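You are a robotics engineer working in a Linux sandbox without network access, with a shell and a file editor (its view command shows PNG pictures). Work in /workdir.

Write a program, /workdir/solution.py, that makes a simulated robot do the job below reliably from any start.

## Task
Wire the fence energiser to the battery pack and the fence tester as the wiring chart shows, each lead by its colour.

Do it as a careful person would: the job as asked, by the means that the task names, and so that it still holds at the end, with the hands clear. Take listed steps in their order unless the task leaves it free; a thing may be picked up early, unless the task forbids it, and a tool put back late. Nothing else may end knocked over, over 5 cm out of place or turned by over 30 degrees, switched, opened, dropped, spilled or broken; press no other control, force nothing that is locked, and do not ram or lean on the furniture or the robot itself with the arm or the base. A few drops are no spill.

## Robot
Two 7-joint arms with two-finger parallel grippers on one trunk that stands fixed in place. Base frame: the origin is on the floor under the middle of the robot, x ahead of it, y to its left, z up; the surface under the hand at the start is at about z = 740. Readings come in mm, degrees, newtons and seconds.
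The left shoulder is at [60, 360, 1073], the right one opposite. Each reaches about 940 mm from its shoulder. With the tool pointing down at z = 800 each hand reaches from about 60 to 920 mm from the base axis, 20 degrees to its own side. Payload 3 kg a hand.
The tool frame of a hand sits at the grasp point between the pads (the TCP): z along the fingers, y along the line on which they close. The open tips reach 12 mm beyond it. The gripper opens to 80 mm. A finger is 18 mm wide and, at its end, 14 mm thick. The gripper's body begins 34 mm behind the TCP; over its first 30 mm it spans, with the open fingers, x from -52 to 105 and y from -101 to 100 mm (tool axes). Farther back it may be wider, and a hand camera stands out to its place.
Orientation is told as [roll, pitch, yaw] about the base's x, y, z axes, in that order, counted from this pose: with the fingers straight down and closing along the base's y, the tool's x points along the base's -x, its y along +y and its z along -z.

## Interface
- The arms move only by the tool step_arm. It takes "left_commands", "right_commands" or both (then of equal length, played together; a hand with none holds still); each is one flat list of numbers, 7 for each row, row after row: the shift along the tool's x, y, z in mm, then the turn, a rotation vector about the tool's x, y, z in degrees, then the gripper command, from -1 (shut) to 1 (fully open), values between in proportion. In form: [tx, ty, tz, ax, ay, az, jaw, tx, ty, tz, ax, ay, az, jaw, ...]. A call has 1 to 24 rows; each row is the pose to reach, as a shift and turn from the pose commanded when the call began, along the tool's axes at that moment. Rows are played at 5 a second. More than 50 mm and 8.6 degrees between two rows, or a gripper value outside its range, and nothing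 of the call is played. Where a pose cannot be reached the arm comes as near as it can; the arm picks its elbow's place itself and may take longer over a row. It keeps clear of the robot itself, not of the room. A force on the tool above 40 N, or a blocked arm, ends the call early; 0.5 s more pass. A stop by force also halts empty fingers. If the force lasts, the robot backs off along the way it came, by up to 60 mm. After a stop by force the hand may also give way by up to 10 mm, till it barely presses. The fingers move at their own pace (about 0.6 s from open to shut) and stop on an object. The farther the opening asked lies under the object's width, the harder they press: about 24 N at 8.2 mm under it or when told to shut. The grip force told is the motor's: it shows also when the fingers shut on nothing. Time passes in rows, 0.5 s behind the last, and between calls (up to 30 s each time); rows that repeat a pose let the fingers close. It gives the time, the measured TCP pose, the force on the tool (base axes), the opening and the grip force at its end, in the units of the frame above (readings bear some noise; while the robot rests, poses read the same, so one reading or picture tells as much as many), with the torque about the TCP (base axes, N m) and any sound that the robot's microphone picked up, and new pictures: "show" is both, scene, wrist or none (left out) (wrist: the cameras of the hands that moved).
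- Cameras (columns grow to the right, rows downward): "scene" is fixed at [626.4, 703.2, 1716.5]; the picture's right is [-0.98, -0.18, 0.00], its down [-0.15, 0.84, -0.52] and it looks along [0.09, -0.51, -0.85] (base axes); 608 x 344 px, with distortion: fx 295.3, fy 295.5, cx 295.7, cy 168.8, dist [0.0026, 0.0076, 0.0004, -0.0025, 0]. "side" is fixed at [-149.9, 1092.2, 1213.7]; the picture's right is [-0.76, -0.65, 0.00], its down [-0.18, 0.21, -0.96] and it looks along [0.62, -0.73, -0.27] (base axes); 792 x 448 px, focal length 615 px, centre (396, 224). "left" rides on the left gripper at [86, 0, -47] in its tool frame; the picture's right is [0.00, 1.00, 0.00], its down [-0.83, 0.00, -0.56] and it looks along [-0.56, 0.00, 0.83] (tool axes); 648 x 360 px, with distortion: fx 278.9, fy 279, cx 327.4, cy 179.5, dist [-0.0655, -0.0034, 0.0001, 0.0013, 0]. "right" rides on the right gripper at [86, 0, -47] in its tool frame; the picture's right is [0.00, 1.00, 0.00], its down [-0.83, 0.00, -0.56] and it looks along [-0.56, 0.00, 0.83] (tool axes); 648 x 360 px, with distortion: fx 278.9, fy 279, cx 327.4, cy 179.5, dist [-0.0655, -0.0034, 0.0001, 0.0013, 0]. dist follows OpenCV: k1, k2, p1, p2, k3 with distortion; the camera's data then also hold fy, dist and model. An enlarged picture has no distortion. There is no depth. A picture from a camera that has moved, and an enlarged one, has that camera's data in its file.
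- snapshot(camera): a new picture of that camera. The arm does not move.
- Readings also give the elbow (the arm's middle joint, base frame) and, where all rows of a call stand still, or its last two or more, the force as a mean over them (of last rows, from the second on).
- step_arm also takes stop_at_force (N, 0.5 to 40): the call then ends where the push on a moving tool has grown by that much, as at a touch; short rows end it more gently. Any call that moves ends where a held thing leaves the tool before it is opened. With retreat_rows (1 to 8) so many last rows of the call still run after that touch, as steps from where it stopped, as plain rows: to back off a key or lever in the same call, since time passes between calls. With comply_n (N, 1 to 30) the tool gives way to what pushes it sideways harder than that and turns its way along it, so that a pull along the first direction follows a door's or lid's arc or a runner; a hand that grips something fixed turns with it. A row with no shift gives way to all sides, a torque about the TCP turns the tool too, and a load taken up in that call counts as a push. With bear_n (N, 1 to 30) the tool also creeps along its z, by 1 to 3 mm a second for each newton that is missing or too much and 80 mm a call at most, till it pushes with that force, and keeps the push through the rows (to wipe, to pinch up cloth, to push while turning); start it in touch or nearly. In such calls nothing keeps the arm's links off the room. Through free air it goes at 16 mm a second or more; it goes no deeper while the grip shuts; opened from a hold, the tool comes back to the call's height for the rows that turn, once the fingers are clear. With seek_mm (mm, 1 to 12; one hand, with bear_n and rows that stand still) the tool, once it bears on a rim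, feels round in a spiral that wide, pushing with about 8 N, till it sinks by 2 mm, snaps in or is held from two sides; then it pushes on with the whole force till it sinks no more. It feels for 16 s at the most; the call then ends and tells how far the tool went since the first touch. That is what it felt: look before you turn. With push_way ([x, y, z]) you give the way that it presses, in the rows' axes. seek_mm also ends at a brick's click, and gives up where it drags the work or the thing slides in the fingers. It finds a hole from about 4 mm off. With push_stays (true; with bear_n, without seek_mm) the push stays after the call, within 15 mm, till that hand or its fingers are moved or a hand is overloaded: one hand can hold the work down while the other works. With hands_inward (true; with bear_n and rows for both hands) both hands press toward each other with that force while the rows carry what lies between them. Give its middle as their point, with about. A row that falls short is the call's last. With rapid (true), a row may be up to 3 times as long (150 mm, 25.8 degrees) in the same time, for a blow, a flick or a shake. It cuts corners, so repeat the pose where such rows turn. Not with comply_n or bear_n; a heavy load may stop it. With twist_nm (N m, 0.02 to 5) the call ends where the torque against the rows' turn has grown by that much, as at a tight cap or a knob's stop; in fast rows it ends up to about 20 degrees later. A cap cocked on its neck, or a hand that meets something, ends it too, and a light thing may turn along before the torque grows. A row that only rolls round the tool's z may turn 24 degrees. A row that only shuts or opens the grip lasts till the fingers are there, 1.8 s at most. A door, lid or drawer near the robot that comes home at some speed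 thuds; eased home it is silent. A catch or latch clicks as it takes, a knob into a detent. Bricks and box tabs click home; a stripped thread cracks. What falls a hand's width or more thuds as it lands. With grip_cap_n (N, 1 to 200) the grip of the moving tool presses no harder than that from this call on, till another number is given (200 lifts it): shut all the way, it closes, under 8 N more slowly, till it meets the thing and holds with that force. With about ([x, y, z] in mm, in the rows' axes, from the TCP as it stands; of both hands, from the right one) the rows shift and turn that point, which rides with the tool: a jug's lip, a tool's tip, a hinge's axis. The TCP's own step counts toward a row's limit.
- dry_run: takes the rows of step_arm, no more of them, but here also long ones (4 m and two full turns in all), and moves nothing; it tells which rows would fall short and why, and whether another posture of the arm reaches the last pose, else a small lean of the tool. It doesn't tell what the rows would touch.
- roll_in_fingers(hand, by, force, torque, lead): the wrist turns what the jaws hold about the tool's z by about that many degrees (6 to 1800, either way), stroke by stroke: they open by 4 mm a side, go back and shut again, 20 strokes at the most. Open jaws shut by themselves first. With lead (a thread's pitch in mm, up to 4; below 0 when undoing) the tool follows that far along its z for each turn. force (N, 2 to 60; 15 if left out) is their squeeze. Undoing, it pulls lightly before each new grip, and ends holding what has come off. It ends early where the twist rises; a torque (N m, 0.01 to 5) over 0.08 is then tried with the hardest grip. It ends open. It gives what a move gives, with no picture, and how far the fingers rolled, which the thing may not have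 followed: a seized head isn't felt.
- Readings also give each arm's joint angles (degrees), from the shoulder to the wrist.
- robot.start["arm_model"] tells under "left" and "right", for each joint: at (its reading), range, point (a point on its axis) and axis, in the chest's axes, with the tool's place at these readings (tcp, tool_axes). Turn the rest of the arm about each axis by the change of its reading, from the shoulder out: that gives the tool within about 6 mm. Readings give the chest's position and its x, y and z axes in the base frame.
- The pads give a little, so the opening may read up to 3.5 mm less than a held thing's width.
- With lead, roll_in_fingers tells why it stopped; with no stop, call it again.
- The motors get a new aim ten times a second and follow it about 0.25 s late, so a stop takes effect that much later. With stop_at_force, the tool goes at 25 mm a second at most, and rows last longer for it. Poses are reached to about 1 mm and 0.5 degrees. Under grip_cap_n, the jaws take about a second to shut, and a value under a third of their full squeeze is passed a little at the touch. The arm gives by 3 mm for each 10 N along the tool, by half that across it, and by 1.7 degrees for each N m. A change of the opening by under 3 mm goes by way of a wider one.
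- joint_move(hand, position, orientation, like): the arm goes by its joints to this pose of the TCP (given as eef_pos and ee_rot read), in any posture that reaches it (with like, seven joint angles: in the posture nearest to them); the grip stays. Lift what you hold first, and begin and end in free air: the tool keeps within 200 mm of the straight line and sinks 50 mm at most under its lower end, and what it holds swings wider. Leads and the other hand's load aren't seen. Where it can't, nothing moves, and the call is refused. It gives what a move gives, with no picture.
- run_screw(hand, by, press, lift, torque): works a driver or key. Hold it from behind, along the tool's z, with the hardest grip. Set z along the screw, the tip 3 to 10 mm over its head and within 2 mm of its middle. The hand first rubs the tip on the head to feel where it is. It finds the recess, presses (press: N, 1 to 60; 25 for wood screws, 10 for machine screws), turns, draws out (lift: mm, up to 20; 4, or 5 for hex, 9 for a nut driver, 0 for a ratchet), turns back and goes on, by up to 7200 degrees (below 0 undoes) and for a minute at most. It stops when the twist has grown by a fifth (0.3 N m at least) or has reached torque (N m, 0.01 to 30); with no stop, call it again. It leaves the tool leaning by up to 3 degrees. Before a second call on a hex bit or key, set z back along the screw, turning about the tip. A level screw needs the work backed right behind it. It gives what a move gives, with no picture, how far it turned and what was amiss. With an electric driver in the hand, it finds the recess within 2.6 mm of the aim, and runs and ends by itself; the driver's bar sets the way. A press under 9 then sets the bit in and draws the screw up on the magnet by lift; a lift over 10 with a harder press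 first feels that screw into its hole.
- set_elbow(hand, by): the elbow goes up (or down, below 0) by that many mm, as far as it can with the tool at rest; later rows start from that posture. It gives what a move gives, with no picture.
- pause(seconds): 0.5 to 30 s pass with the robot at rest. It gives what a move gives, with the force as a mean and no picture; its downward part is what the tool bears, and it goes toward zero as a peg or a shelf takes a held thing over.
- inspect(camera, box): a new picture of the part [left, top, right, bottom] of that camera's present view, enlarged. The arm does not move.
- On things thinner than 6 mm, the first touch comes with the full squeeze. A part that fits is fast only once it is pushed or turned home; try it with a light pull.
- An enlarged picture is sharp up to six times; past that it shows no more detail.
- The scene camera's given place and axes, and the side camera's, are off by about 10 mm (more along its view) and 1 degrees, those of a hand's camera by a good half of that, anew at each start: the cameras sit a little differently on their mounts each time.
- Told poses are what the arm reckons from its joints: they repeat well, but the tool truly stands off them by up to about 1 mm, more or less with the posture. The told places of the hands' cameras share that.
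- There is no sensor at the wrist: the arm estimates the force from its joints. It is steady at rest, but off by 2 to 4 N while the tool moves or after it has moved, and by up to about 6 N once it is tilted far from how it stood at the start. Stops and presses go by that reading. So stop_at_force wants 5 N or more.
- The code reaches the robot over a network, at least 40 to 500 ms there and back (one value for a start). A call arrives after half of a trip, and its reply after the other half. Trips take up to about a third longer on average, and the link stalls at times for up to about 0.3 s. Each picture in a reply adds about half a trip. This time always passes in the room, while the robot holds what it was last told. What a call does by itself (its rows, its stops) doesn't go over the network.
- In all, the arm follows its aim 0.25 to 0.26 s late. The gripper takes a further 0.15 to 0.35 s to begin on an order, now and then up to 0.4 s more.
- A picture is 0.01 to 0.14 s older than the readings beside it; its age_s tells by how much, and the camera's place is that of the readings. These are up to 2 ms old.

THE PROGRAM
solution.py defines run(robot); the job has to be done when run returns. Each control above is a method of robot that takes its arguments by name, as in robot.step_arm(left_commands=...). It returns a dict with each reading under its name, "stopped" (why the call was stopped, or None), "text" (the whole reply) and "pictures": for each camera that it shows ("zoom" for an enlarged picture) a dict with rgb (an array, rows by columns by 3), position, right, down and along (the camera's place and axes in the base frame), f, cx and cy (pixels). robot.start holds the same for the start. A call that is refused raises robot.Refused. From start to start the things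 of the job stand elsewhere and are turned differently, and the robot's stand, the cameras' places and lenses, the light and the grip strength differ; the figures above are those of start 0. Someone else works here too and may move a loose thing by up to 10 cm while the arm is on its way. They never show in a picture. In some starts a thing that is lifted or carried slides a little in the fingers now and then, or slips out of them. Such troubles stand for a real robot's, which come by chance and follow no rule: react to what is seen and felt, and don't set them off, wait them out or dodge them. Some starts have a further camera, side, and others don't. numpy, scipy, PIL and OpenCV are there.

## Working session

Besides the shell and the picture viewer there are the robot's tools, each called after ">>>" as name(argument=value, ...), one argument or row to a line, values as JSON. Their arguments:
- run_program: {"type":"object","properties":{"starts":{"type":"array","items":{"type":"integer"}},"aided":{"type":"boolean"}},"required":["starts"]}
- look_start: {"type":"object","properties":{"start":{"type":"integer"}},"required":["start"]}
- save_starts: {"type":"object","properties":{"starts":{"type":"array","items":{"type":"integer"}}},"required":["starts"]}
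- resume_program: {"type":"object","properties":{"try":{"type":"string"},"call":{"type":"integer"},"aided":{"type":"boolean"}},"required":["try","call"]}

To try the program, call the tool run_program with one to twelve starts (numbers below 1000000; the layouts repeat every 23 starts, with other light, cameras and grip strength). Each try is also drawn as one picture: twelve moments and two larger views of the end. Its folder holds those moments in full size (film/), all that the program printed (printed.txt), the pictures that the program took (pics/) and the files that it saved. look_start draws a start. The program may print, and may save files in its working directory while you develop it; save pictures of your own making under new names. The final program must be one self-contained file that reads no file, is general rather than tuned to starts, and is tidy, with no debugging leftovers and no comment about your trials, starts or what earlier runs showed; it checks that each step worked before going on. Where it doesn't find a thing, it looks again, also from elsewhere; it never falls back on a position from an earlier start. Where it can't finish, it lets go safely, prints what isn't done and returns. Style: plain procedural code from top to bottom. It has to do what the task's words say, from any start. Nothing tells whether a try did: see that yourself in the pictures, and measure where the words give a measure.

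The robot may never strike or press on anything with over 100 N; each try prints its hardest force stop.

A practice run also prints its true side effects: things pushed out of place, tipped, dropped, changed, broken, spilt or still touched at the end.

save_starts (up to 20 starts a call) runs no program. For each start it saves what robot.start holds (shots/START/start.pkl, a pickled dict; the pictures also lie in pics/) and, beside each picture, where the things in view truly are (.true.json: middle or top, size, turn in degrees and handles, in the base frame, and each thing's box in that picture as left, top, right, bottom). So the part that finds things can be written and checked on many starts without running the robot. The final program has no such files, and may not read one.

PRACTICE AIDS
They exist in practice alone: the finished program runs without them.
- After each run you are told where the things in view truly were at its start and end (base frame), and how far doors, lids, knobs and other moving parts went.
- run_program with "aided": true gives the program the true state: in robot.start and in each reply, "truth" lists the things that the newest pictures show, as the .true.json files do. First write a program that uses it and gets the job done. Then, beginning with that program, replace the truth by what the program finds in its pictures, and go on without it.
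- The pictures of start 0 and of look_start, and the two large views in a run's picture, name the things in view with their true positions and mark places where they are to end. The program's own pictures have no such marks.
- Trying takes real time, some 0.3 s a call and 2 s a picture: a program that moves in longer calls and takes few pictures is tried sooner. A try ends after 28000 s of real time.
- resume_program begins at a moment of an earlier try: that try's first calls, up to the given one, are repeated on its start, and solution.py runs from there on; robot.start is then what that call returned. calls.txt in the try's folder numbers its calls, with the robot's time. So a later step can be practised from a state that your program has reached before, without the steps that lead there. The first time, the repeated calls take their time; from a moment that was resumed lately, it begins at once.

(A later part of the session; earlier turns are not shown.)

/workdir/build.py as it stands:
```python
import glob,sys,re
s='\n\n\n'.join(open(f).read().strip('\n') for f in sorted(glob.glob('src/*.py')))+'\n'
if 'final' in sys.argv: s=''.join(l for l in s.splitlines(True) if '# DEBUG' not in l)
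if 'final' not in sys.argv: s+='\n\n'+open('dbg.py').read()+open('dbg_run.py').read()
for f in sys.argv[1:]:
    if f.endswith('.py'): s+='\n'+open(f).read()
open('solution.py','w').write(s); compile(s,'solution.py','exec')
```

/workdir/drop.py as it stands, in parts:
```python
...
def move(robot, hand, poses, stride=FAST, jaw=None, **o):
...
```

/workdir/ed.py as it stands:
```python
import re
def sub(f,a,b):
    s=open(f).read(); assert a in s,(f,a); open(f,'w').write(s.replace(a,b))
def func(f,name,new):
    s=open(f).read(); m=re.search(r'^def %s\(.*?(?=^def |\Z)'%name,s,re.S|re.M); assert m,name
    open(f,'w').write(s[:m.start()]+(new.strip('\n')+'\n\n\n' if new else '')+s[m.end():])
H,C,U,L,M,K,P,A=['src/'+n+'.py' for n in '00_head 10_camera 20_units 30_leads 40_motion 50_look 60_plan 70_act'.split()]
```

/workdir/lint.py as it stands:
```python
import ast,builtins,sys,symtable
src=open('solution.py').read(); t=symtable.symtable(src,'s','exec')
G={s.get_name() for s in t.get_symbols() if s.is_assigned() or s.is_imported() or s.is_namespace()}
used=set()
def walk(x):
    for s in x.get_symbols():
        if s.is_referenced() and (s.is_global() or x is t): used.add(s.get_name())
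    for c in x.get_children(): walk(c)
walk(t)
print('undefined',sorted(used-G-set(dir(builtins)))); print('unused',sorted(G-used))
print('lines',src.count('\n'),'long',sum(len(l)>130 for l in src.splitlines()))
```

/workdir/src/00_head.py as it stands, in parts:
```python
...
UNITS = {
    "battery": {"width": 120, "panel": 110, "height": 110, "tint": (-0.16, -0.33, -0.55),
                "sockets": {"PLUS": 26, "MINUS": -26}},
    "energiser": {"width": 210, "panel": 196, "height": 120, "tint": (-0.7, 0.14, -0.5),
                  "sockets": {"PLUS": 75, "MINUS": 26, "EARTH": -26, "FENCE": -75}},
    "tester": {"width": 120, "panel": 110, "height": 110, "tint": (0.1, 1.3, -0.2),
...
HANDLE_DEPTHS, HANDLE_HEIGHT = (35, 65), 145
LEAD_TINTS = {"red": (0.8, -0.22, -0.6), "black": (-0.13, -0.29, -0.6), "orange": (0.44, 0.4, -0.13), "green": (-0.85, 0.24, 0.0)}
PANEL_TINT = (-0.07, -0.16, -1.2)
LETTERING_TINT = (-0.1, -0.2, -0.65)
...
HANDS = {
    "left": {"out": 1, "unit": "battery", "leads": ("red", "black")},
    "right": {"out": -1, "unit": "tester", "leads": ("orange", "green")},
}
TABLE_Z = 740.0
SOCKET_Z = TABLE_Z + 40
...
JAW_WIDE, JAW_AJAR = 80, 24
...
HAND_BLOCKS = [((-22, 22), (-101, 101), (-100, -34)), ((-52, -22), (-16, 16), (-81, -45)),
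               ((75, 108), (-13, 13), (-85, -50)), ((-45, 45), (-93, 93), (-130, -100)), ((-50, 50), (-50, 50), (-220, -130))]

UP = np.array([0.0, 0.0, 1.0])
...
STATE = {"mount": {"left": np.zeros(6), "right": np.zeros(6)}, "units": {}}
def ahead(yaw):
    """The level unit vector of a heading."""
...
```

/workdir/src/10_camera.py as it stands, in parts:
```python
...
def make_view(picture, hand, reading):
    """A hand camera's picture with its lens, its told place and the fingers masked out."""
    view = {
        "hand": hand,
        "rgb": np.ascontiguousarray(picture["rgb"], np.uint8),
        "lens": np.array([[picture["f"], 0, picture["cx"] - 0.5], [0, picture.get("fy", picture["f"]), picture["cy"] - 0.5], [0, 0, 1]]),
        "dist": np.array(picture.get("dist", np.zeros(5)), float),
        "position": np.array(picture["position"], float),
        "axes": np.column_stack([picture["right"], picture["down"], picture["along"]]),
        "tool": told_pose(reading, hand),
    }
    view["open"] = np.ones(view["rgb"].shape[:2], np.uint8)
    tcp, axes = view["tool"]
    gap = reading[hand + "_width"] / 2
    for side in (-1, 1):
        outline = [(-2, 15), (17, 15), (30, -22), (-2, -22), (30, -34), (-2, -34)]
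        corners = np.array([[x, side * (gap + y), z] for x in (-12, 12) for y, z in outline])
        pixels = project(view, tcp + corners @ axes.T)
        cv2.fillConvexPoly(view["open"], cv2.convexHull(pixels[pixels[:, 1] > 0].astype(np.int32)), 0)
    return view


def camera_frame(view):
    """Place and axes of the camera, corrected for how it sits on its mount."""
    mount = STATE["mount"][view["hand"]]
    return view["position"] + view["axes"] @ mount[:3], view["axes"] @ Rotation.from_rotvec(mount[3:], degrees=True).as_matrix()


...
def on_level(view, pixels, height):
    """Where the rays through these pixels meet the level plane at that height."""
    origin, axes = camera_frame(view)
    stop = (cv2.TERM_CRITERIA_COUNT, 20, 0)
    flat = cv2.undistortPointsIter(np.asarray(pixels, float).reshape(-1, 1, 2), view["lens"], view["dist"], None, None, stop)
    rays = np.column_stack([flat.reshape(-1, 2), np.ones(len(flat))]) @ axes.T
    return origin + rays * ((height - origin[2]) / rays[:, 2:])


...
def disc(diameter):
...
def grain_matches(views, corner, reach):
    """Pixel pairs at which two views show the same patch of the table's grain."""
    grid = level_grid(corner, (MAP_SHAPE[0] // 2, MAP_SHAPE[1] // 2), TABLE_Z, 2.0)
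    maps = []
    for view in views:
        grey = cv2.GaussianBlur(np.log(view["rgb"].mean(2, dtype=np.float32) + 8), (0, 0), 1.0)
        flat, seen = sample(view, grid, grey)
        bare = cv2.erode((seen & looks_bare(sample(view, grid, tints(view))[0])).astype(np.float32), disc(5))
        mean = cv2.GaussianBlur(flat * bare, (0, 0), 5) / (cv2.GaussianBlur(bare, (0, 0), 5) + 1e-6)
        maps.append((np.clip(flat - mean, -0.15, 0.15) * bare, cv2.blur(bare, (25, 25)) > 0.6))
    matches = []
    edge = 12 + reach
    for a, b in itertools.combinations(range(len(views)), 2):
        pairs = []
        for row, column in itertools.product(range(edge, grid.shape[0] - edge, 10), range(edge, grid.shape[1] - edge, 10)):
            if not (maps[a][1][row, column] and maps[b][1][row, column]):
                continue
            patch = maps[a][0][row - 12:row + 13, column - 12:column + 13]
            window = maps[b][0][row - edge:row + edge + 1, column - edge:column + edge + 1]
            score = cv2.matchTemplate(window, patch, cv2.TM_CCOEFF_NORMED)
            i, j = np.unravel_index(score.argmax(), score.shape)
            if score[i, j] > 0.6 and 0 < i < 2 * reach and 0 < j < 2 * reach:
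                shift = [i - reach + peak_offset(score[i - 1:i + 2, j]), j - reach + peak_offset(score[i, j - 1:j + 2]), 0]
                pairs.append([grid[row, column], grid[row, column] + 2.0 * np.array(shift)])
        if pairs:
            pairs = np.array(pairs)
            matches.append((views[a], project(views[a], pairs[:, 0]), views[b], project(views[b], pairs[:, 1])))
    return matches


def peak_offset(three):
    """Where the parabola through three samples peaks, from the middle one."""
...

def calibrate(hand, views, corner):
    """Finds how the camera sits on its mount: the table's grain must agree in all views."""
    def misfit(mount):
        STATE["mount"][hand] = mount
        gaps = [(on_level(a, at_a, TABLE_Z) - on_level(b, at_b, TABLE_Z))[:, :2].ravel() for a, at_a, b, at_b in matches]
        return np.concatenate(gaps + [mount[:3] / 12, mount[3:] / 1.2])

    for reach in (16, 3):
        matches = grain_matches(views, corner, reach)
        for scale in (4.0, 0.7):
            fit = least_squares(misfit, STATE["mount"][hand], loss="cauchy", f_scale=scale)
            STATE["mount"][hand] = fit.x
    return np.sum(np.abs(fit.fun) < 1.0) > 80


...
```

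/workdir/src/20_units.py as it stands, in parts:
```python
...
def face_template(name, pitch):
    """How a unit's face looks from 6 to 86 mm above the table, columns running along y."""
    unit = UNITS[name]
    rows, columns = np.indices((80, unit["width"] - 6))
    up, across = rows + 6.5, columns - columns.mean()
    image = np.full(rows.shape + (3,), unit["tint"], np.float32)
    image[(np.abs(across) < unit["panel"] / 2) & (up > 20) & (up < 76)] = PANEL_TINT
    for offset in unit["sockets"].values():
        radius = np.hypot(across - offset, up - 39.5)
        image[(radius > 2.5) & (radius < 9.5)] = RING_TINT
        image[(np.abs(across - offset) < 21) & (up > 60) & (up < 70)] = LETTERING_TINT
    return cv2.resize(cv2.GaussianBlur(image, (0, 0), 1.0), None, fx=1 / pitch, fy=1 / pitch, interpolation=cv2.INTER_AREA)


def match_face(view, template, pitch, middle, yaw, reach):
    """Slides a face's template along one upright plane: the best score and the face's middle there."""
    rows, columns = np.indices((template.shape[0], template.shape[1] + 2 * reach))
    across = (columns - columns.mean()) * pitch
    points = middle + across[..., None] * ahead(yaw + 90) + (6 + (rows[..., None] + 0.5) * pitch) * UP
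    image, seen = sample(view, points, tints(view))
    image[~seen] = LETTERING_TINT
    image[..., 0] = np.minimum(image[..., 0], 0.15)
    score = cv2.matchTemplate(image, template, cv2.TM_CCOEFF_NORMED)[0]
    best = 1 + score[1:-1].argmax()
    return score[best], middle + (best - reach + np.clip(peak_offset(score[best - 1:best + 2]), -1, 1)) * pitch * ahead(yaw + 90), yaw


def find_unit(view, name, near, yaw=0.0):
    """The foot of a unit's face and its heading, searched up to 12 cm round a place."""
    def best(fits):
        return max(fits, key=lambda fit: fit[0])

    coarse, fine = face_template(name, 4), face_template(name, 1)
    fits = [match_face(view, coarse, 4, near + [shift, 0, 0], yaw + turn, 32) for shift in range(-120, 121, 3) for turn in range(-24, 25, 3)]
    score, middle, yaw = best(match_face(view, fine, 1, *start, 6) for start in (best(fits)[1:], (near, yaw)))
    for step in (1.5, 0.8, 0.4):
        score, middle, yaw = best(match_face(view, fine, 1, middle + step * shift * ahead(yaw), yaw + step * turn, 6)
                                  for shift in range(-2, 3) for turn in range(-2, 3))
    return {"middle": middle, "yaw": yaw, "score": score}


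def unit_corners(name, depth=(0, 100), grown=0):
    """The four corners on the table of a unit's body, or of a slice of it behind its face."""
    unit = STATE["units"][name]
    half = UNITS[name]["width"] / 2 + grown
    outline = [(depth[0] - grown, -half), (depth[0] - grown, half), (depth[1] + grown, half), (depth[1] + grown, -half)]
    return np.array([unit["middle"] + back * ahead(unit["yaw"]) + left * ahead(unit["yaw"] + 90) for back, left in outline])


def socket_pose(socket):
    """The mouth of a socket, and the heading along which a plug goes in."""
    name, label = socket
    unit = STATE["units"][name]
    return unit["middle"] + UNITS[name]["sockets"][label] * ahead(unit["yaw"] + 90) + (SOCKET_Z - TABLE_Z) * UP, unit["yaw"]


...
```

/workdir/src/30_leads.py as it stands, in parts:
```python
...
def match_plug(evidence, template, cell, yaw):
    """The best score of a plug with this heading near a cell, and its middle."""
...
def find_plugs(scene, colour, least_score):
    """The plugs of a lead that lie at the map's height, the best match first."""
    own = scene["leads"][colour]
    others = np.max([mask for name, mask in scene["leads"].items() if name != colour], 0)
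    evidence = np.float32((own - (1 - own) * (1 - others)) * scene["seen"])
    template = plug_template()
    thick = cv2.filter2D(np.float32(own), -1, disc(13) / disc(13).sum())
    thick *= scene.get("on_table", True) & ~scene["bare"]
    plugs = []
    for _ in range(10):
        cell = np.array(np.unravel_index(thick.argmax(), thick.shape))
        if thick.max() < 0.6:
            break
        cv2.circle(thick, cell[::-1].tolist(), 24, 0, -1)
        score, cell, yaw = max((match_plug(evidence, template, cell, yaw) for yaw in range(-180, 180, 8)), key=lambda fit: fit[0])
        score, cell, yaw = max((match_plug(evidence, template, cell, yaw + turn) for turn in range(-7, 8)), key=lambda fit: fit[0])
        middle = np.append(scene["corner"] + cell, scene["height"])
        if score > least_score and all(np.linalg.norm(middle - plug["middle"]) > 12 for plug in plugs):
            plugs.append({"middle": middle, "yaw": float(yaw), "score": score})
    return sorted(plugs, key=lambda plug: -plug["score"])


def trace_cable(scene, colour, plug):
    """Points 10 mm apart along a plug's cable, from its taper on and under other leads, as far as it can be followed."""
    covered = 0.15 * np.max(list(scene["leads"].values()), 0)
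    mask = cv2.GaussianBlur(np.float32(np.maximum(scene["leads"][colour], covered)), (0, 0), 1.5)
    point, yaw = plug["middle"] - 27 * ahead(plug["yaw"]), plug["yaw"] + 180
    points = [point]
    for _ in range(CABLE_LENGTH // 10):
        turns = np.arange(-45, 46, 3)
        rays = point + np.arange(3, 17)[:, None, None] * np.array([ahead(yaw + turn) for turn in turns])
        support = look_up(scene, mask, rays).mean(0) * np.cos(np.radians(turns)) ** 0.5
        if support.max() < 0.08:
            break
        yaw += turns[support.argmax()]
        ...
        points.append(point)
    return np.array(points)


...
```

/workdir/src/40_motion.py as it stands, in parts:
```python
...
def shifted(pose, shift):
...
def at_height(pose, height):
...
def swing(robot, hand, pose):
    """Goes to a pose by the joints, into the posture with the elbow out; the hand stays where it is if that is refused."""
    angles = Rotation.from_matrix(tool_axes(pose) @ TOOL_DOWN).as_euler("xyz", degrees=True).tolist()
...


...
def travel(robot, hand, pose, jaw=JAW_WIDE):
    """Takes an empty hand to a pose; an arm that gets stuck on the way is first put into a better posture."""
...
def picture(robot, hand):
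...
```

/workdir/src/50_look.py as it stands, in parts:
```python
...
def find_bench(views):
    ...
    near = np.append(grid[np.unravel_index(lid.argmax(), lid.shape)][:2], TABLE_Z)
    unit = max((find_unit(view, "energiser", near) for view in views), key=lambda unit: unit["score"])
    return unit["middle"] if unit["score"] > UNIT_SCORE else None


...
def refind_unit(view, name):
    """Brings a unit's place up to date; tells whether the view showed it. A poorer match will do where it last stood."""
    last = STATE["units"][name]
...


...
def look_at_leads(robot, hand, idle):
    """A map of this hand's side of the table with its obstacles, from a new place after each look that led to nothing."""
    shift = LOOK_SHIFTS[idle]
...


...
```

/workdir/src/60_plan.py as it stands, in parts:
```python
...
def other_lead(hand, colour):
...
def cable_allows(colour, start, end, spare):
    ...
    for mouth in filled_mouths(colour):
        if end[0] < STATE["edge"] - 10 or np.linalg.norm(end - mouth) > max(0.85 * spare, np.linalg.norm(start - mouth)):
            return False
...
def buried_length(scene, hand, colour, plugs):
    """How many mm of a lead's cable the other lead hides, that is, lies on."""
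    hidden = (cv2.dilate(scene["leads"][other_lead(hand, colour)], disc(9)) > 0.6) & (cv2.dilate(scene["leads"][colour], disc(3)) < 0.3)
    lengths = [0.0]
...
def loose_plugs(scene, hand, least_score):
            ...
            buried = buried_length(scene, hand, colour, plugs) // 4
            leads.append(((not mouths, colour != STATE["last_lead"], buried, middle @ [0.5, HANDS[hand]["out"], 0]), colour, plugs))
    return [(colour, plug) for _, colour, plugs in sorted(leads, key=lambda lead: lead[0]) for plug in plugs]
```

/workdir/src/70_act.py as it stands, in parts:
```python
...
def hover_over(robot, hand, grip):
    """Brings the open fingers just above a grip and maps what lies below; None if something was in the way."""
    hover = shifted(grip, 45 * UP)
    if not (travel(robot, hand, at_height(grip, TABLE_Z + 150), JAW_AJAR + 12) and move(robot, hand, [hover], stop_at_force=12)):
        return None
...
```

```bash
cd /workdir && cat > e9.py <<'EOF'
from ed import *
sub(H, '''LEAD_TINTS = {"red": (0.8, -0.22, -0.6), "black": (-0.13, -0.29, -0.6), "orange": (0.44, 0.4, -0.13), "green": (-0.85, 0.24, 0.0)}''',
'''LEAD_TINTS = {"red": (0.8, -0.22, -0.6), "black": (-0.13, -0.29, -0.6),
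              "orange": (0.44, 0.4, -0.13), "green": (-0.85, 0.24, 0.0)}''')
sub(H, '''((-45, 45), (-93, 93), (-130, -100)), ((-50, 50)''', '''((-45, 45), (-93, 93), (-130, -100)),
               ((-50, 50)''')
sub(C, '''    view = {
''', '''    across, down = picture["f"], picture.get("fy", picture["f"])
    view = {
''')
sub(C, '''[[picture["f"], 0, picture["cx"] - 0.5], [0, picture.get("fy", picture["f"]), picture["cy"] - 0.5]''', '''[[across, 0, picture["cx"] - 0.5], [0, down, picture["cy"] - 0.5]''')
sub(C, '''    return view["position"] + view["axes"] @ mount[:3], view["axes"] @ Rotation.from_rotvec(mount[3:], degrees=True).as_matrix()''',
'''    turn = Rotation.from_rotvec(mount[3:], degrees=True).as_matrix()
    return view["position"] + view["axes"] @ mount[:3], view["axes"] @ turn''')
sub(C, '''    flat = cv2.undistortPointsIter(np.asarray(pixels, float).reshape(-1, 1, 2), view''', '''    pixels = np.asarray(pixels, float).reshape(-1, 1, 2)
    flat = cv2.undistortPointsIter(pixels, view''')
sub(C, '''itertools.product(range(edge, grid.shape[0] - edge, 10), range(edge, grid.shape[1] - edge, 10))''',
'''itertools.product(*(range(edge, size - edge, 10) for size in grid.shape[:2]))''')
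sub(C, '''                shift = [i - reach + peak_offset(score[i - 1:i + 2, j]), j - reach + peak_offset(score[i, j - 1:j + 2]), 0]
                pairs.append([grid[row, column], grid[row, column] + 2.0 * np.array(shift)])''',
'''                peak = np.array([i + peak_offset(score[i - 1:i + 2, j]), j + peak_offset(score[i, j - 1:j + 2])])
                pairs.append([grid[row, column], grid[row, column] + 2.0 * np.append(peak - reach, 0)])''')
sub(C, '''        gaps = [(on_level(a, at_a, TABLE_Z) - on_level(b, at_b, TABLE_Z))[:, :2].ravel() for a, at_a, b, at_b in matches]
        return np.concatenate(gaps + [mount[:3] / 12, mount[3:] / 1.2])''',
'''        gaps = np.vstack([on_level(a, at_a, TABLE_Z) - on_level(b, at_b, TABLE_Z) for a, at_a, b, at_b in matches])
        return np.concatenate([gaps[:, :2].ravel(), mount[:3] / 12, mount[3:] / 1.2])''')
sub(C, '''def calibrate(''', '''def best_fit(fits):
    """The fit with the highest score, which is its first item."""
    return max(fits, key=lambda fit: fit[0])


def calibrate(''')
sub(U, '''    return cv2.resize(cv2.GaussianBlur(image, (0, 0), 1.0), None''', '''    image = cv2.GaussianBlur(image, (0, 0), 1.0)
    return cv2.resize(image, None''')
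sub(U, '''    return score[best], middle + (best - reach + np.clip(peak_offset(score[best - 1:best + 2]), -1, 1)) * pitch * ahead(yaw + 90), yaw''',
'''    left = (best - reach + np.clip(peak_offset(score[best - 1:best + 2]), -1, 1)) * pitch
    return score[best], middle + left * ahead(yaw + 90), yaw''')
func(U, "find_unit", '''def find_unit(view, name, near, yaw=0.0):
    """The foot of a unit's face and its heading, searched up to 12 cm round a place."""
    coarse, fine = face_template(name, 4), face_template(name, 1)
    rough = best_fit(match_face(view, coarse, 4, near + [shift, 0, 0], yaw + turn, 32)
                     for shift in range(-120, 121, 3) for turn in range(-24, 25, 3))
    score, middle, yaw = best_fit(match_face(view, fine, 1, *start, 6) for start in (rough[1:], (near, yaw)))
    for step in (1.5, 0.8, 0.4):
        score, middle, yaw = best_fit(match_face(view, fine, 1, middle + shift * ahead(yaw), yaw + turn, 6)
                                      for shift, turn in itertools.product(step * np.arange(-2, 3), repeat=2))
    return {"middle": middle, "yaw": yaw, "score": score}
''')
sub(U, '''    return np.array([unit["middle"] + back * ahead(unit["yaw"]) + left * ahead(unit["yaw"] + 90) for back, left in outline])''',
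'''    return unit["middle"] + np.array(outline) @ [ahead(unit["yaw"]), ahead(unit["yaw"] + 90)]''')
sub(U, '''    return unit["middle"] + UNITS[name]["sockets"][label] * ahead(unit["yaw"] + 90) + (SOCKET_Z - TABLE_Z) * UP, unit["yaw"]''',
'''    foot = unit["middle"] + UNITS[name]["sockets"][label] * ahead(unit["yaw"] + 90)
    return foot + (SOCKET_Z - TABLE_Z) * UP, unit["yaw"]''')
sub(L, '''max((match_plug(evidence, template, cell, yaw) for yaw in range(-180, 180, 8)), key=lambda fit: fit[0])''',
'''best_fit(match_plug(evidence, template, cell, yaw) for yaw in range(-180, 180, 8))''')
sub(L, '''max((match_plug(evidence, template, cell, yaw + turn) for turn in range(-7, 8)), key=lambda fit: fit[0])''',
'''best_fit(match_plug(evidence, template, cell, yaw + turn) for turn in range(-7, 8))''')
sub(L, "from its taper on and under other leads, as far as it can be followed.", "also under other leads, as far as it can be followed.")
sub(M, "the hand stays where it is if that is refused.", "the hand stays if that is refused.")
sub(K, '''"""Brings a unit's place up to date; tells whether the view showed it. A poorer match will do where it last stood."""''',
'''"""Updates a unit's place; tells whether the view showed it. A poorer match will do where it last stood."""''')
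sub(K, "with its obstacles, from a new place after each look that led to nothing.", "and its obstacles, from a new place after each fruitless look.")
sub(P, '''        if end[0] < STATE["edge"] - 10 or np.linalg.norm(end - mouth) > max(0.85 * spare, np.linalg.norm(start - mouth)):''',
'''        reach = max(0.85 * spare, np.linalg.norm(start - mouth))
        if end[0] < STATE["edge"] - 10 or np.linalg.norm(end - mouth) > reach:''')
sub(P, '''    hidden = (cv2.dilate(scene["leads"][other_lead(hand, colour)], disc(9)) > 0.6) & (cv2.dilate(scene["leads"][colour], disc(3)) < 0.3)''',
'''    own, other = scene["leads"][colour], scene["leads"][other_lead(hand, colour)]
    hidden = (cv2.dilate(other, disc(9)) > 0.6) & (cv2.dilate(own, disc(3)) < 0.3)''')
sub(P, '''            leads.append(((not mouths, colour != STATE["last_lead"], buried, middle @ [0.5, HANDS[hand]["out"], 0]), colour, plugs))''',
'''            rank = (not mouths, colour != STATE["last_lead"], buried, middle @ [0.5, HANDS[hand]["out"], 0])
            leads.append((rank, colour, plugs))''')
sub(A, '''    hover = shifted(grip, 45 * UP)
    if not (travel(robot, hand, at_height(grip, TABLE_Z + 150), JAW_AJAR + 12) and move(robot, hand, [hover], stop_at_force=12)):''',
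'''    above = travel(robot, hand, at_height(grip, TABLE_Z + 150), JAW_AJAR + 12)
    if not (above and move(robot, hand, [shifted(grip, 45 * UP)], stop_at_force=12)):''')
EOF
python e9.py && python build.py final && python lint.py && grep -n '.\{121,\}' src/*.py; python build.py; python t9.py 016:261:4,5,6 014:214:11 015:230:14 2>&1 | tail; grep -n "best(" dbg.py tb.py
```

```text
undefined []
unused ['run']
lines 1159 long 0
016:261:4,5,6 4 tug black  55  113 0 2.3
016:261:4,5,6 5 tug black  55  115 0 2.3
016:261:4,5,6 6 none 0.9
014:214:11 11 pick orange 0 35.0 0.5
015:230:14 14 pick green 24 35.0 0.5
```

>>> run_program(
  starts=[284,290,294,296,298,276,277,278,280,283,292,293],
)

```text
start 284: the program ran to its end; ended at 614 s after 262 calls; force stops 0; side effects: none; picture: runs/017_start284/film.png
truly, at the start (base frame, mm): red lead middle [633.0, 397.0, 743.0]; red plug middle [746.0, 448.0, 746.0], turned -82.0 degrees; red plug middle [755.0, 380.0, 746.0], turned -82.0 degrees; black lead middle [795.0, 498.0, 743.0]; black plug middle [894.0, 561.0, 746.0], turned -65.0 degrees; black plug middle [923.0, 500.0, 746.0], turned -65.0 degrees; green lead middle [757.0, -172.0, 746.0]; green plug middle [887.0, -175.0, 746.0], turned -126.0 degrees; green plug middle [847.0, -230.0, 746.0], turned -126.0 degrees; orange lead middle [602.0, -261.0, 743.0]; orange plug middle [711.0, -204.0, 746.0], turned -78.0 degrees; orange plug middle [725.0, -270.0, 746.0], turned -78.0 degrees; fence tester middle [789.0, -79.0, 795.0], turned -90.0 degrees; battery pack middle [776.0, 288.0, 811.0], turned -88.0 degrees; fence energiser middle [789.0, 104.0, 800.0], turned -88.0 degrees
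truly, at the end (base frame, mm): red lead middle [605.0, 236.0, 757.0]; red plug middle [712.0, 312.0, 780.0], turned -88.0 degrees; red plug middle [726.0, 177.0, 780.0], turned -88.0 degrees; black lead middle [606.0, 196.0, 758.0]; black plug middle [713.0, 260.0, 780.0], turned -89.0 degrees; black plug middle [728.0, 128.0, 780.0], turned -88.0 degrees; green lead middle [623.0, -29.0, 758.0]; green plug middle [730.0, 76.0, 780.0], turned -88.0 degrees; green plug middle [733.0, -104.0, 780.0], turned -91.0 degrees; orange lead middle [616.0, -11.0, 760.0]; orange plug middle [732.0, 27.0, 780.0], turned -88.0 degrees; orange plug middle [733.0, -53.0, 780.0], turned -89.0 degrees; battery pack middle [776.0, 288.0, 811.0], turned -88.0 degrees; label middle [788.0, 695.0, 815.0], turned -90.0 degrees; fence tester middle [796.0, -78.0, 795.0], turned -90.0 degrees; follower middle [755.0, -500.0, 760.0], turned -90.0 degrees

start 290: the program ran to its end; ended at 953 s after 356 calls; force stops 0; side effects: none; picture: runs/017_start290/film.png
truly, at the start (base frame, mm): red lead middle [755.0, 563.0, 743.0]; red plug middle [878.0, 566.0, 746.0], turned -105.0 degrees; red plug middle [861.0, 500.0, 746.0], turned -105.0 degrees; black lead middle [677.0, 627.0, 744.0]; black plug middle [801.0, 637.0, 746.0], turned -101.0 degrees; black plug middle [787.0, 571.0, 746.0], turned -102.0 degrees; green lead middle [570.0, -98.0, 741.0]; green plug middle [690.0, -67.0, 746.0], turned -91.0 degrees; green plug middle [688.0, -135.0, 746.0], turned -91.0 degrees; orange lead middle [751.0, -149.0, 743.0]; orange plug middle [874.0, -110.0, 746.0], turned -114.0 degrees; orange plug middle [847.0, -172.0, 746.0], turned -114.0 degrees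; fence tester middle [795.0, 20.0, 795.0], turned -90.0 degrees; battery pack middle [761.0, 382.0, 811.0], turned -88.0 degrees
truly, at the end (base frame, mm): red lead middle [599.0, 332.0, 755.0]; red plug middle [698.0, 406.0, 780.0], turned -88.0 degrees; red plug middle [726.0, 275.0, 780.0], turned -90.0 degrees; black lead middle [608.0, 285.0, 776.0]; black plug middle [726.0, 226.0, 780.0], turned -90.0 degrees; black plug middle [699.0, 354.0, 780.0], turned -86.0 degrees; green lead middle [619.0, 83.0, 759.0]; green plug middle [727.0, 174.0, 780.0], turned -89.0 degrees; green plug middle [733.0, -6.0, 780.0], turned -90.0 degrees; orange lead middle [620.0, 58.0, 760.0]; orange plug middle [727.0, 125.0, 780.0], turned -90.0 degrees; orange plug middle [733.0, 46.0, 780.0], turned -90.0 degrees; battery pack middle [762.0, 382.0, 811.0], turned -88.0 degrees; label middle [788.0, 795.0, 815.0], turned -90.0 degrees; fence tester middle [796.0, 20.0, 795.0], turned -90.0 degrees; follower middle [755.0, -400.0, 760.0], turned -90.0 degrees

start 294: the program ran to its end; ended at 602 s after 252 calls; force stops 0; side effects: none; picture: runs/017_start294/film.png
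truly, at the start (base frame, mm): red lead middle [816.0, 394.0, 743.0]; red plug middle [939.0, 395.0, 746.0], turned -105.0 degrees; red plug middle [922.0, 330.0, 746.0], turned -110.0 degrees; black lead middle [571.0, 398.0, 742.0]; black plug middle [665.0, 479.0, 746.0], turned -65.0 degrees; black plug middle [693.0, 418.0, 746.0], turned -65.0 degrees; green lead middle [623.0, -191.0, 743.0]; green plug middle [744.0, -164.0, 746.0], turned -93.0 degrees; green plug middle [740.0, -232.0, 746.0], turned -93.0 degrees; orange lead middle [682.0, -325.0, 743.0]; orange plug middle [802.0, -298.0, 746.0], turned -93.0 degrees; orange plug middle [798.0, -366.0, 746.0], turned -93.0 degrees; battery pack middle [795.0, 280.0, 811.0], turned -90.0 degrees; fence energiser middle [795.0, 100.0, 800.0], turned -90.0 degrees; fence tester middle [795.0, -80.0, 795.0], turned -90.0 degrees
truly, at the end (base frame, mm): red lead middle [618.0, 237.0, 760.0]; red plug middle [733.0, 305.0, 780.0], turned -89.0 degrees; red plug middle [733.0, 175.0, 780.0], turned -90.0 degrees; black lead middle [618.0, 184.0, 759.0]; black plug middle [733.0, 254.0, 780.0], turned -90.0 degrees; black plug middle [733.0, 126.0, 780.0], turned -90.0 degrees; green lead middle [622.0, -14.0, 759.0]; green plug middle [733.0, 74.0, 780.0], turned -90.0 degrees; green plug middle [733.0, -106.0, 780.0], turned -91.0 degrees; orange lead middle [616.0, -11.0, 760.0]; orange plug middle [733.0, 25.0, 780.0], turned -90.0 degrees; orange plug middle [733.0, -54.0, 780.0], turned -90.0 degrees; label middle [788.0, 695.0, 815.0], turned -90.0 degrees; battery pack middle [796.0, 280.0, 811.0], turned -90.0 degrees; fence tester middle [796.0, -80.0, 795.0], turned -90.0 degrees; follower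 middle [755.0, -500.0, 760.0], turned -90.0 degrees

start 296: the program ran to its end; ended at 720 s after 284 calls; force stops 0; side effects: none; picture: runs/017_start296/film.png
truly, at the start (base frame, mm): red lead middle [699.0, 392.0, 743.0]; red plug middle [816.0, 433.0, 746.0], turned -87.0 degrees; red plug middle [820.0, 365.0, 746.0], turned -87.0 degrees; black lead middle [761.0, 560.0, 743.0]; black plug middle [884.0, 548.0, 746.0], turned -111.0 degrees; black plug middle [859.0, 485.0, 746.0], turned -111.0 degrees; green lead middle [796.0, -196.0, 743.0]; green plug middle [923.0, -215.0, 746.0], turned -123.0 degrees; green plug middle [886.0, -272.0, 746.0], turned -123.0 degrees; orange lead middle [594.0, -279.0, 743.0]; orange plug middle [717.0, -290.0, 746.0], turned -111.0 degrees; orange plug middle [693.0, -353.0, 746.0], turned -111.0 degrees; fence tester middle [773.0, -88.0, 795.0], turned -92.0 degrees; battery pack middle [795.0, 280.0, 811.0], turned -90.0 degrees; fence energiser middle [795.0, 100.0, 800.0], turned -90.0 degrees
truly, at the end (base frame, mm): red lead middle [618.0, 236.0, 759.0]; red plug middle [732.0, 305.0, 780.0], turned -90.0 degrees; red plug middle [733.0, 175.0, 780.0], turned -90.0 degrees; black lead middle [617.0, 189.0, 760.0]; black plug middle [733.0, 253.0, 780.0], turned -90.0 degrees; black plug middle [733.0, 126.0, 780.0], turned -90.0 degrees; green lead middle [623.0, -25.0, 762.0]; green plug middle [733.0, 74.0, 780.0], turned -90.0 degrees; green plug middle [733.0, -117.0, 780.0], turned -91.0 degrees; orange lead middle [618.0, -10.0, 758.0]; orange plug middle [733.0, 25.0, 780.0], turned -90.0 degrees; orange plug middle [733.0, -65.0, 780.0], turned -90.0 degrees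; label middle [788.0, 695.0, 815.0], turned -90.0 degrees; fence tester middle [796.0, -91.0, 795.0], turned -90.0 degrees; battery pack middle [795.0, 280.0, 811.0], turned -90.0 degrees; follower middle [755.0, -500.0, 760.0], turned -90.0 degrees

start 298: the program ran to its end; ended at 708 s after 283 calls; force stops 0; side effects: none; picture: runs/017_start298/film.png
truly, at the start (base frame, mm): red lead middle [815.0, 389.0, 743.0]; red plug middle [920.0, 388.0, 746.0], turned -89.0 degrees; red plug middle [921.0, 320.0, 746.0], turned -89.0 degrees; black lead middle [738.0, 519.0, 743.0]; black plug middle [859.0, 546.0, 746.0], turned -94.0 degrees; black plug middle [855.0, 478.0, 746.0], turned -94.0 degrees; green lead middle [706.0, -238.0, 743.0]; green plug middle [817.0, -183.0, 746.0], turned -80.0 degrees; green plug middle [829.0, -250.0, 746.0], turned -80.0 degrees; orange lead middle [683.0, -356.0, 743.0]; orange plug middle [788.0, -291.0, 746.0], turned -74.0 degrees; orange plug middle [806.0, -356.0, 746.0], turned -74.0 degrees; fence tester middle [772.0, -88.0, 795.0], turned -93.0 degrees; fence energiser middle [795.0, 100.0, 800.0], turned -90.0 degrees
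truly, at the end (base frame, mm): red lead middle [620.0, 255.0, 759.0]; red plug middle [717.0, 306.0, 780.0], turned -89.0 degrees; red plug middle [733.0, 175.0, 780.0], turned -90.0 degrees; black lead middle [611.0, 182.0, 759.0]; black plug middle [719.0, 254.0, 780.0], turned -89.0 degrees; black plug middle [733.0, 126.0, 780.0], turned -90.0 degrees; green lead middle [620.0, -12.0, 759.0]; green plug middle [733.0, 74.0, 780.0], turned -90.0 degrees; green plug middle [727.0, -110.0, 780.0], turned -94.0 degrees; orange lead middle [615.0, -15.0, 760.0]; orange plug middle [733.0, 25.0, 780.0], turned -90.0 degrees; orange plug middle [731.0, -59.0, 780.0], turned -93.0 degrees; battery pack middle [781.0, 282.0, 811.0], turned -89.0 degrees; label middle [788.0, 695.0, 815.0], turned -90.0 degrees; fence tester middle [792.0, -88.0, 795.0], turned -94.0 degrees; follower middle [755.0, -500.0, 760.0], turned -90.0 degrees

start 276: the program ran to its end; ended at 914 s after 382 calls; force stops 0; side effects: none; picture: runs/017_start276/film.png
truly, at the start (base frame, mm): red lead middle [761.0, 380.0, 743.0]; red plug middle [866.0, 436.0, 746.0], turned -70.0 degrees; red plug middle [889.0, 372.0, 746.0], turned -70.0 degrees; black lead middle [601.0, 591.0, 743.0]; black plug middle [716.0, 546.0, 746.0], turned -127.0 degrees; black plug middle [675.0, 491.0, 746.0], turned -127.0 degrees; green lead middle [752.0, -232.0, 744.0]; green plug middle [865.0, -185.0, 746.0], turned -81.0 degrees; green plug middle [876.0, -252.0, 746.0], turned -81.0 degrees; orange lead middle [657.0, -276.0, 743.0]; orange plug middle [762.0, -210.0, 746.0], turned -74.0 degrees; orange plug middle [781.0, -275.0, 746.0], turned -74.0 degrees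; fence tester middle [795.0, -80.0, 795.0], turned -90.0 degrees; battery pack middle [795.0, 280.0, 811.0], turned -90.0 degrees
truly, at the end (base frame, mm): red lead middle [618.0, 246.0, 758.0]; red plug middle [732.0, 305.0, 780.0], turned -90.0 degrees; red plug middle [733.0, 175.0, 780.0], turned -90.0 degrees; black lead middle [617.0, 189.0, 760.0]; black plug middle [732.0, 253.0, 780.0], turned -90.0 degrees; black plug middle [733.0, 126.0, 780.0], turned -90.0 degrees; green lead middle [622.0, -10.0, 762.0]; green plug middle [733.0, 74.0, 780.0], turned -90.0 degrees; green plug middle [733.0, -106.0, 780.0], turned -91.0 degrees; orange lead middle [617.0, -10.0, 758.0]; orange plug middle [733.0, 25.0, 780.0], turned -90.0 degrees; orange plug middle [733.0, -54.0, 780.0], turned -90.0 degrees; label middle [788.0, 695.0, 815.0], turned -90.0 degrees; battery pack middle [795.0, 280.0, 811.0], turned -90.0 degrees; fence tester middle [796.0, -80.0, 795.0], turned -90.0 degrees; follower middle [755.0, -500.0, 760.0], turned -90.0 degrees

start 277: the program ran to its end; ended at 606 s after 248 calls; force stops 0; side effects: none; picture: runs/017_start277/film.png
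truly, at the start (base frame, mm): red lead middle [644.0, 449.0, 743.0]; red plug middle [762.0, 488.0, 746.0], turned -87.0 degrees; red plug middle [765.0, 420.0, 746.0], turned -87.0 degrees; black lead middle [737.0, 633.0, 743.0]; black plug middle [856.0, 596.0, 746.0], turned -123.0 degrees; black plug middle [818.0, 539.0, 746.0], turned -123.0 degrees; green lead middle [575.0, -31.0, 742.0]; green plug middle [697.0, -18.0, 746.0], turned -100.0 degrees; green plug middle [686.0, -84.0, 746.0], turned -100.0 degrees; orange lead middle [580.0, -196.0, 742.0]; orange plug middle [701.0, -171.0, 746.0], turned -94.0 degrees; orange plug middle [696.0, -238.0, 746.0], turned -94.0 degrees; fence tester middle [795.0, -30.0, 795.0], turned -90.0 degrees; fence energiser middle [795.0, 150.0, 800.0], turned -90.0 degrees; follower middle [755.0, -450.0, 760.0], turned -90.0 degrees
truly, at the end (base frame, mm): red lead middle [618.0, 288.0, 759.0]; red plug middle [732.0, 355.0, 780.0], turned -90.0 degrees; red plug middle [733.0, 225.0, 780.0], turned -90.0 degrees; black lead middle [617.0, 239.0, 760.0]; black plug middle [733.0, 303.0, 780.0], turned -90.0 degrees; black plug middle [733.0, 176.0, 780.0], turned -90.0 degrees; green lead middle [622.0, 35.0, 759.0]; green plug middle [733.0, 124.0, 780.0], turned -90.0 degrees; green plug middle [733.0, -56.0, 780.0], turned -90.0 degrees; orange lead middle [617.0, 42.0, 760.0]; orange plug middle [733.0, 75.0, 780.0], turned -90.0 degrees; orange plug middle [733.0, -4.0, 780.0], turned -90.0 degrees; label middle [788.0, 745.0, 815.0], turned -90.0 degrees; battery pack middle [796.0, 330.0, 811.0], turned -90.0 degrees; fence tester middle [796.0, -30.0, 795.0], turned -90.0 degrees; follower middle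 [755.0, -450.0, 760.0], turned -90.0 degrees

start 278: the program ran to its end; ended at 635 s after 270 calls; force stops 0; side effects: none; picture: runs/017_start278/film.png
truly, at the start (base frame, mm): red lead middle [728.0, 383.0, 743.0]; red plug middle [832.0, 448.0, 746.0], turned -71.0 degrees; red plug middle [853.0, 383.0, 746.0], turned -71.0 degrees; black lead middle [763.0, 523.0, 743.0]; black plug middle [866.0, 591.0, 746.0], turned -73.0 degrees; black plug middle [886.0, 526.0, 746.0], turned -73.0 degrees; green lead middle [588.0, -226.0, 743.0]; green plug middle [708.0, -196.0, 746.0], turned -92.0 degrees; green plug middle [705.0, -264.0, 747.0], turned -92.0 degrees; orange lead middle [693.0, -284.0, 743.0]; orange plug middle [787.0, -205.0, 746.0], turned -66.0 degrees; orange plug middle [815.0, -267.0, 746.0], turned -66.0 degrees; fence tester middle [781.0, -86.0, 795.0], turned -88.0 degrees; battery pack middle [791.0, 287.0, 811.0], turned -87.0 degrees; fence energiser middle [795.0, 100.0, 800.0], turned -90.0 degrees; follower middle [755.0, -500.0, 760.0], turned -90.0 degrees
truly, at the end (base frame, mm): red lead middle [615.0, 238.0, 759.0]; red plug middle [727.0, 308.0, 780.0], turned -86.0 degrees; red plug middle [733.0, 175.0, 780.0], turned -90.0 degrees; black lead middle [616.0, 186.0, 760.0]; black plug middle [730.0, 256.0, 780.0], turned -86.0 degrees; black plug middle [733.0, 126.0, 780.0], turned -90.0 degrees; green lead middle [622.0, -16.0, 759.0]; green plug middle [733.0, 74.0, 780.0], turned -90.0 degrees; green plug middle [730.0, -113.0, 780.0], turned -89.0 degrees; orange lead middle [615.0, -12.0, 760.0]; orange plug middle [733.0, 25.0, 780.0], turned -90.0 degrees; orange plug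 middle [729.0, -62.0, 780.0], turned -88.0 degrees; battery pack middle [791.0, 286.0, 811.0], turned -86.0 degrees; label middle [788.0, 695.0, 815.0], turned -90.0 degrees; fence tester middle [793.0, -86.0, 795.0], turned -89.0 degrees; follower middle [755.0, -500.0, 760.0], turned -90.0 degrees

start 280: the program ran to its end; ended at 791 s after 306 calls; force stops 0; side effects: none; picture: runs/017_start280/film.png
truly, at the start (base frame, mm): red lead middle [810.0, 469.0, 743.0]; red plug middle [925.0, 428.0, 746.0], turned -126.0 degrees; red plug middle [887.0, 371.0, 746.0], turned -127.0 degrees; black lead middle [745.0, 483.0, 745.0]; black plug middle [869.0, 491.0, 747.0], turned -100.0 degrees; black plug middle [854.0, 425.0, 747.0], turned -102.0 degrees; green lead middle [800.0, -209.0, 745.0]; green plug middle [917.0, -188.0, 746.0], turned -101.0 degrees; green plug middle [918.0, -257.0, 746.0], turned -98.0 degrees; orange lead middle [728.0, -193.0, 743.0]; orange plug middle [851.0, -209.0, 746.0], turned -109.0 degrees; orange plug middle [824.0, -268.0, 746.0], turned -110.0 degrees; fence tester middle [795.0, -80.0, 795.0], turned -90.0 degrees; battery pack middle [777.0, 285.0, 811.0], turned -84.0 degrees; fence energiser middle [795.0, 100.0, 800.0], turned -90.0 degrees
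truly, at the end (base frame, mm): red lead middle [609.0, 223.0, 759.0]; red plug middle [712.0, 303.0, 780.0], turned -83.0 degrees; red plug middle [733.0, 175.0, 780.0], turned -90.0 degrees; black lead middle [611.0, 178.0, 758.0]; black plug middle [718.0, 251.0, 780.0], turned -83.0 degrees; black plug middle [733.0, 126.0, 780.0], turned -90.0 degrees; green lead middle [623.0, -11.0, 759.0]; green plug middle [733.0, 73.0, 780.0], turned -90.0 degrees; green plug middle [733.0, -106.0, 780.0], turned -90.0 degrees; orange lead middle [617.0, -6.0, 761.0]; orange plug middle [733.0, 25.0, 780.0], turned -90.0 degrees; orange plug middle [733.0, -54.0, 780.0], turned -90.0 degrees; battery pack middle [777.0, 284.0, 811.0], turned -83.0 degrees; label middle [788.0, 695.0, 815.0], turned -90.0 degrees; fence tester middle [796.0, -80.0, 795.0], turned -90.0 degrees; follower middle [755.0, -500.0, 760.0], turned -90.0 degrees

start 283: the program ran to its end; ended at 1944 s after 749 calls; force stops 0; side effects: fe black lead a on the floor; fe black lead b on the floor; picture: runs/017_start283/film.png
truly, at the start (base frame, mm): red lead middle [596.0, 438.0, 743.0]; red plug middle [719.0, 452.0, 746.0], turned -99.0 degrees; red plug middle [708.0, 385.0, 746.0], turned -99.0 degrees; black lead middle [700.0, 462.0, 744.0]; black plug middle [821.0, 484.0, 746.0], turned -94.0 degrees; black plug middle [816.0, 416.0, 746.0], turned -94.0 degrees; green lead middle [657.0, -191.0, 743.0]; green plug middle [779.0, -175.0, 746.0], turned -99.0 degrees; green plug middle [769.0, -243.0, 746.0], turned -99.0 degrees; orange lead middle [811.0, -350.0, 743.0]; orange plug middle [916.0, -284.0, 746.0], turned -74.0 degrees; orange plug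 middle [934.0, -349.0, 746.0], turned -74.0 degrees; battery pack middle [790.0, 284.0, 811.0], turned -89.0 degrees; fence tester middle [776.0, -86.0, 795.0], turned -94.0 degrees; fence energiser middle [795.0, 100.0, 800.0], turned -90.0 degrees
truly, at the end (base frame, mm): red lead middle [659.0, 325.0, 755.0]; red plug middle [730.0, 387.0, 780.0], turned -124.0 degrees; red plug middle [733.0, 175.0, 780.0], turned -91.0 degrees; black lead middle [598.0, 404.0, 7.0]; black plug middle [465.0, 327.0, 7.0], turned -58.0 degrees; black plug middle [546.0, 373.0, 7.0], turned -100.0 degrees; green lead middle [616.0, -5.0, 759.0]; green plug middle [733.0, 74.0, 780.0], turned -90.0 degrees; green plug middle [722.0, -103.0, 780.0], turned -98.0 degrees; orange lead middle [614.0, -9.0, 760.0]; orange plug middle [733.0, 25.0, 780.0], turned -90.0 degrees; orange plug middle [729.0, -52.0, 780.0], turned -97.0 degrees; battery pack middle [768.0, 329.0, 811.0], turned -125.0 degrees; label middle [788.0, 695.0, 815.0], turned -90.0 degrees; fence tester middle [788.0, -86.0, 795.0], turned -98.0 degrees; follower middle [755.0, -500.0, 760.0], turned -90.0 degrees
Not done: the black lead is not home in the battery's MINUS socket.
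Not done: the black lead is not home in the energiser's MINUS socket.

start 292: the program ran to its end; ended at 616 s after 267 calls; force stops 0; side effects: none; picture: runs/017_start292/film.png
truly, at the start (base frame, mm): red lead middle [783.0, 470.0, 743.0]; red plug middle [908.0, 458.0, 746.0], turned -116.0 degrees; red plug middle [878.0, 397.0, 746.0], turned -116.0 degrees; black lead middle [638.0, 525.0, 743.0]; black plug middle [740.0, 595.0, 746.0], turned -71.0 degrees; black plug middle [761.0, 531.0, 746.0], turned -71.0 degrees; green lead middle [788.0, -252.0, 743.0]; green plug middle [879.0, -178.0, 746.0], turned -63.0 degrees; green plug middle [910.0, -239.0, 746.0], turned -63.0 degrees; orange lead middle [694.0, -257.0, 743.0]; orange plug middle [817.0, -247.0, 746.0], turned -101.0 degrees; orange plug middle [804.0, -314.0, 746.0], turned -101.0 degrees; fence tester middle [795.0, -80.0, 795.0], turned -90.0 degrees; fence energiser middle [795.0, 100.0, 800.0], turned -90.0 degrees; battery pack middle [795.0, 280.0, 811.0], turned -90.0 degrees
truly, at the end (base frame, mm): red lead middle [618.0, 229.0, 761.0]; red plug middle [732.0, 305.0, 780.0], turned -89.0 degrees; red plug middle [733.0, 175.0, 780.0], turned -90.0 degrees; black lead middle [618.0, 188.0, 759.0]; black plug middle [733.0, 253.0, 780.0], turned -90.0 degrees; black plug middle [733.0, 126.0, 780.0], turned -90.0 degrees; green lead middle [640.0, 4.0, 767.0]; green plug middle [733.0, 74.0, 780.0], turned -90.0 degrees; green plug middle [733.0, -106.0, 780.0], turned -90.0 degrees; orange lead middle [664.0, 17.0, 761.0]; orange plug middle [733.0, 25.0, 780.0], turned -90.0 degrees; orange plug middle [733.0, -54.0, 780.0], turned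 -90.0 degrees; label middle [788.0, 695.0, 815.0], turned -90.0 degrees; battery pack middle [796.0, 279.0, 811.0], turned -90.0 degrees; fence tester middle [796.0, -80.0, 795.0], turned -90.0 degrees; follower middle [755.0, -500.0, 760.0], turned -90.0 degrees

start 293: the program ran to its end; ended at 738 s after 312 calls; force stops 0; side effects: none; picture: runs/017_start293/film.png
truly, at the start (base frame, mm): red lead middle [579.0, 337.0, 742.0]; red plug middle [702.0, 350.0, 746.0], turned -100.0 degrees; red plug middle [691.0, 284.0, 746.0], turned -100.0 degrees; black lead middle [607.0, 564.0, 743.0]; black plug middle [729.0, 578.0, 746.0], turned -99.0 degrees; black plug middle [719.0, 511.0, 746.0], turned -99.0 degrees; green lead middle [681.0, -180.0, 745.0]; green plug middle [801.0, -182.0, 746.0], turned -104.0 degrees; green plug middle [785.0, -248.0, 746.0], turned -104.0 degrees; orange lead middle [573.0, -167.0, 742.0]; orange plug middle [695.0, -148.0, 746.0], turned -97.0 degrees; orange plug middle [687.0, -214.0, 746.0], turned -97.0 degrees; fence tester middle [795.0, -80.0, 795.0], turned -90.0 degrees
truly, at the end (base frame, mm): red lead middle [618.0, 239.0, 759.0]; red plug middle [732.0, 306.0, 780.0], turned -90.0 degrees; red plug middle [733.0, 175.0, 780.0], turned -90.0 degrees; black lead middle [617.0, 187.0, 760.0]; black plug middle [732.0, 254.0, 780.0], turned -90.0 degrees; black plug middle [733.0, 126.0, 780.0], turned -90.0 degrees; green lead middle [623.0, -8.0, 758.0]; green plug middle [733.0, 74.0, 780.0], turned -90.0 degrees; green plug middle [733.0, -106.0, 780.0], turned -90.0 degrees; orange lead middle [616.0, -9.0, 759.0]; orange plug middle [733.0, 25.0, 780.0], turned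 -90.0 degrees; orange plug middle [733.0, -53.0, 780.0], turned -91.0 degrees; label middle [788.0, 695.0, 815.0], turned -90.0 degrees; battery pack middle [795.0, 280.0, 811.0], turned -90.0 degrees; fence tester middle [796.0, -80.0, 795.0], turned -90.0 degrees; follower middle [755.0, -500.0, 760.0], turned -90.0 degrees
```

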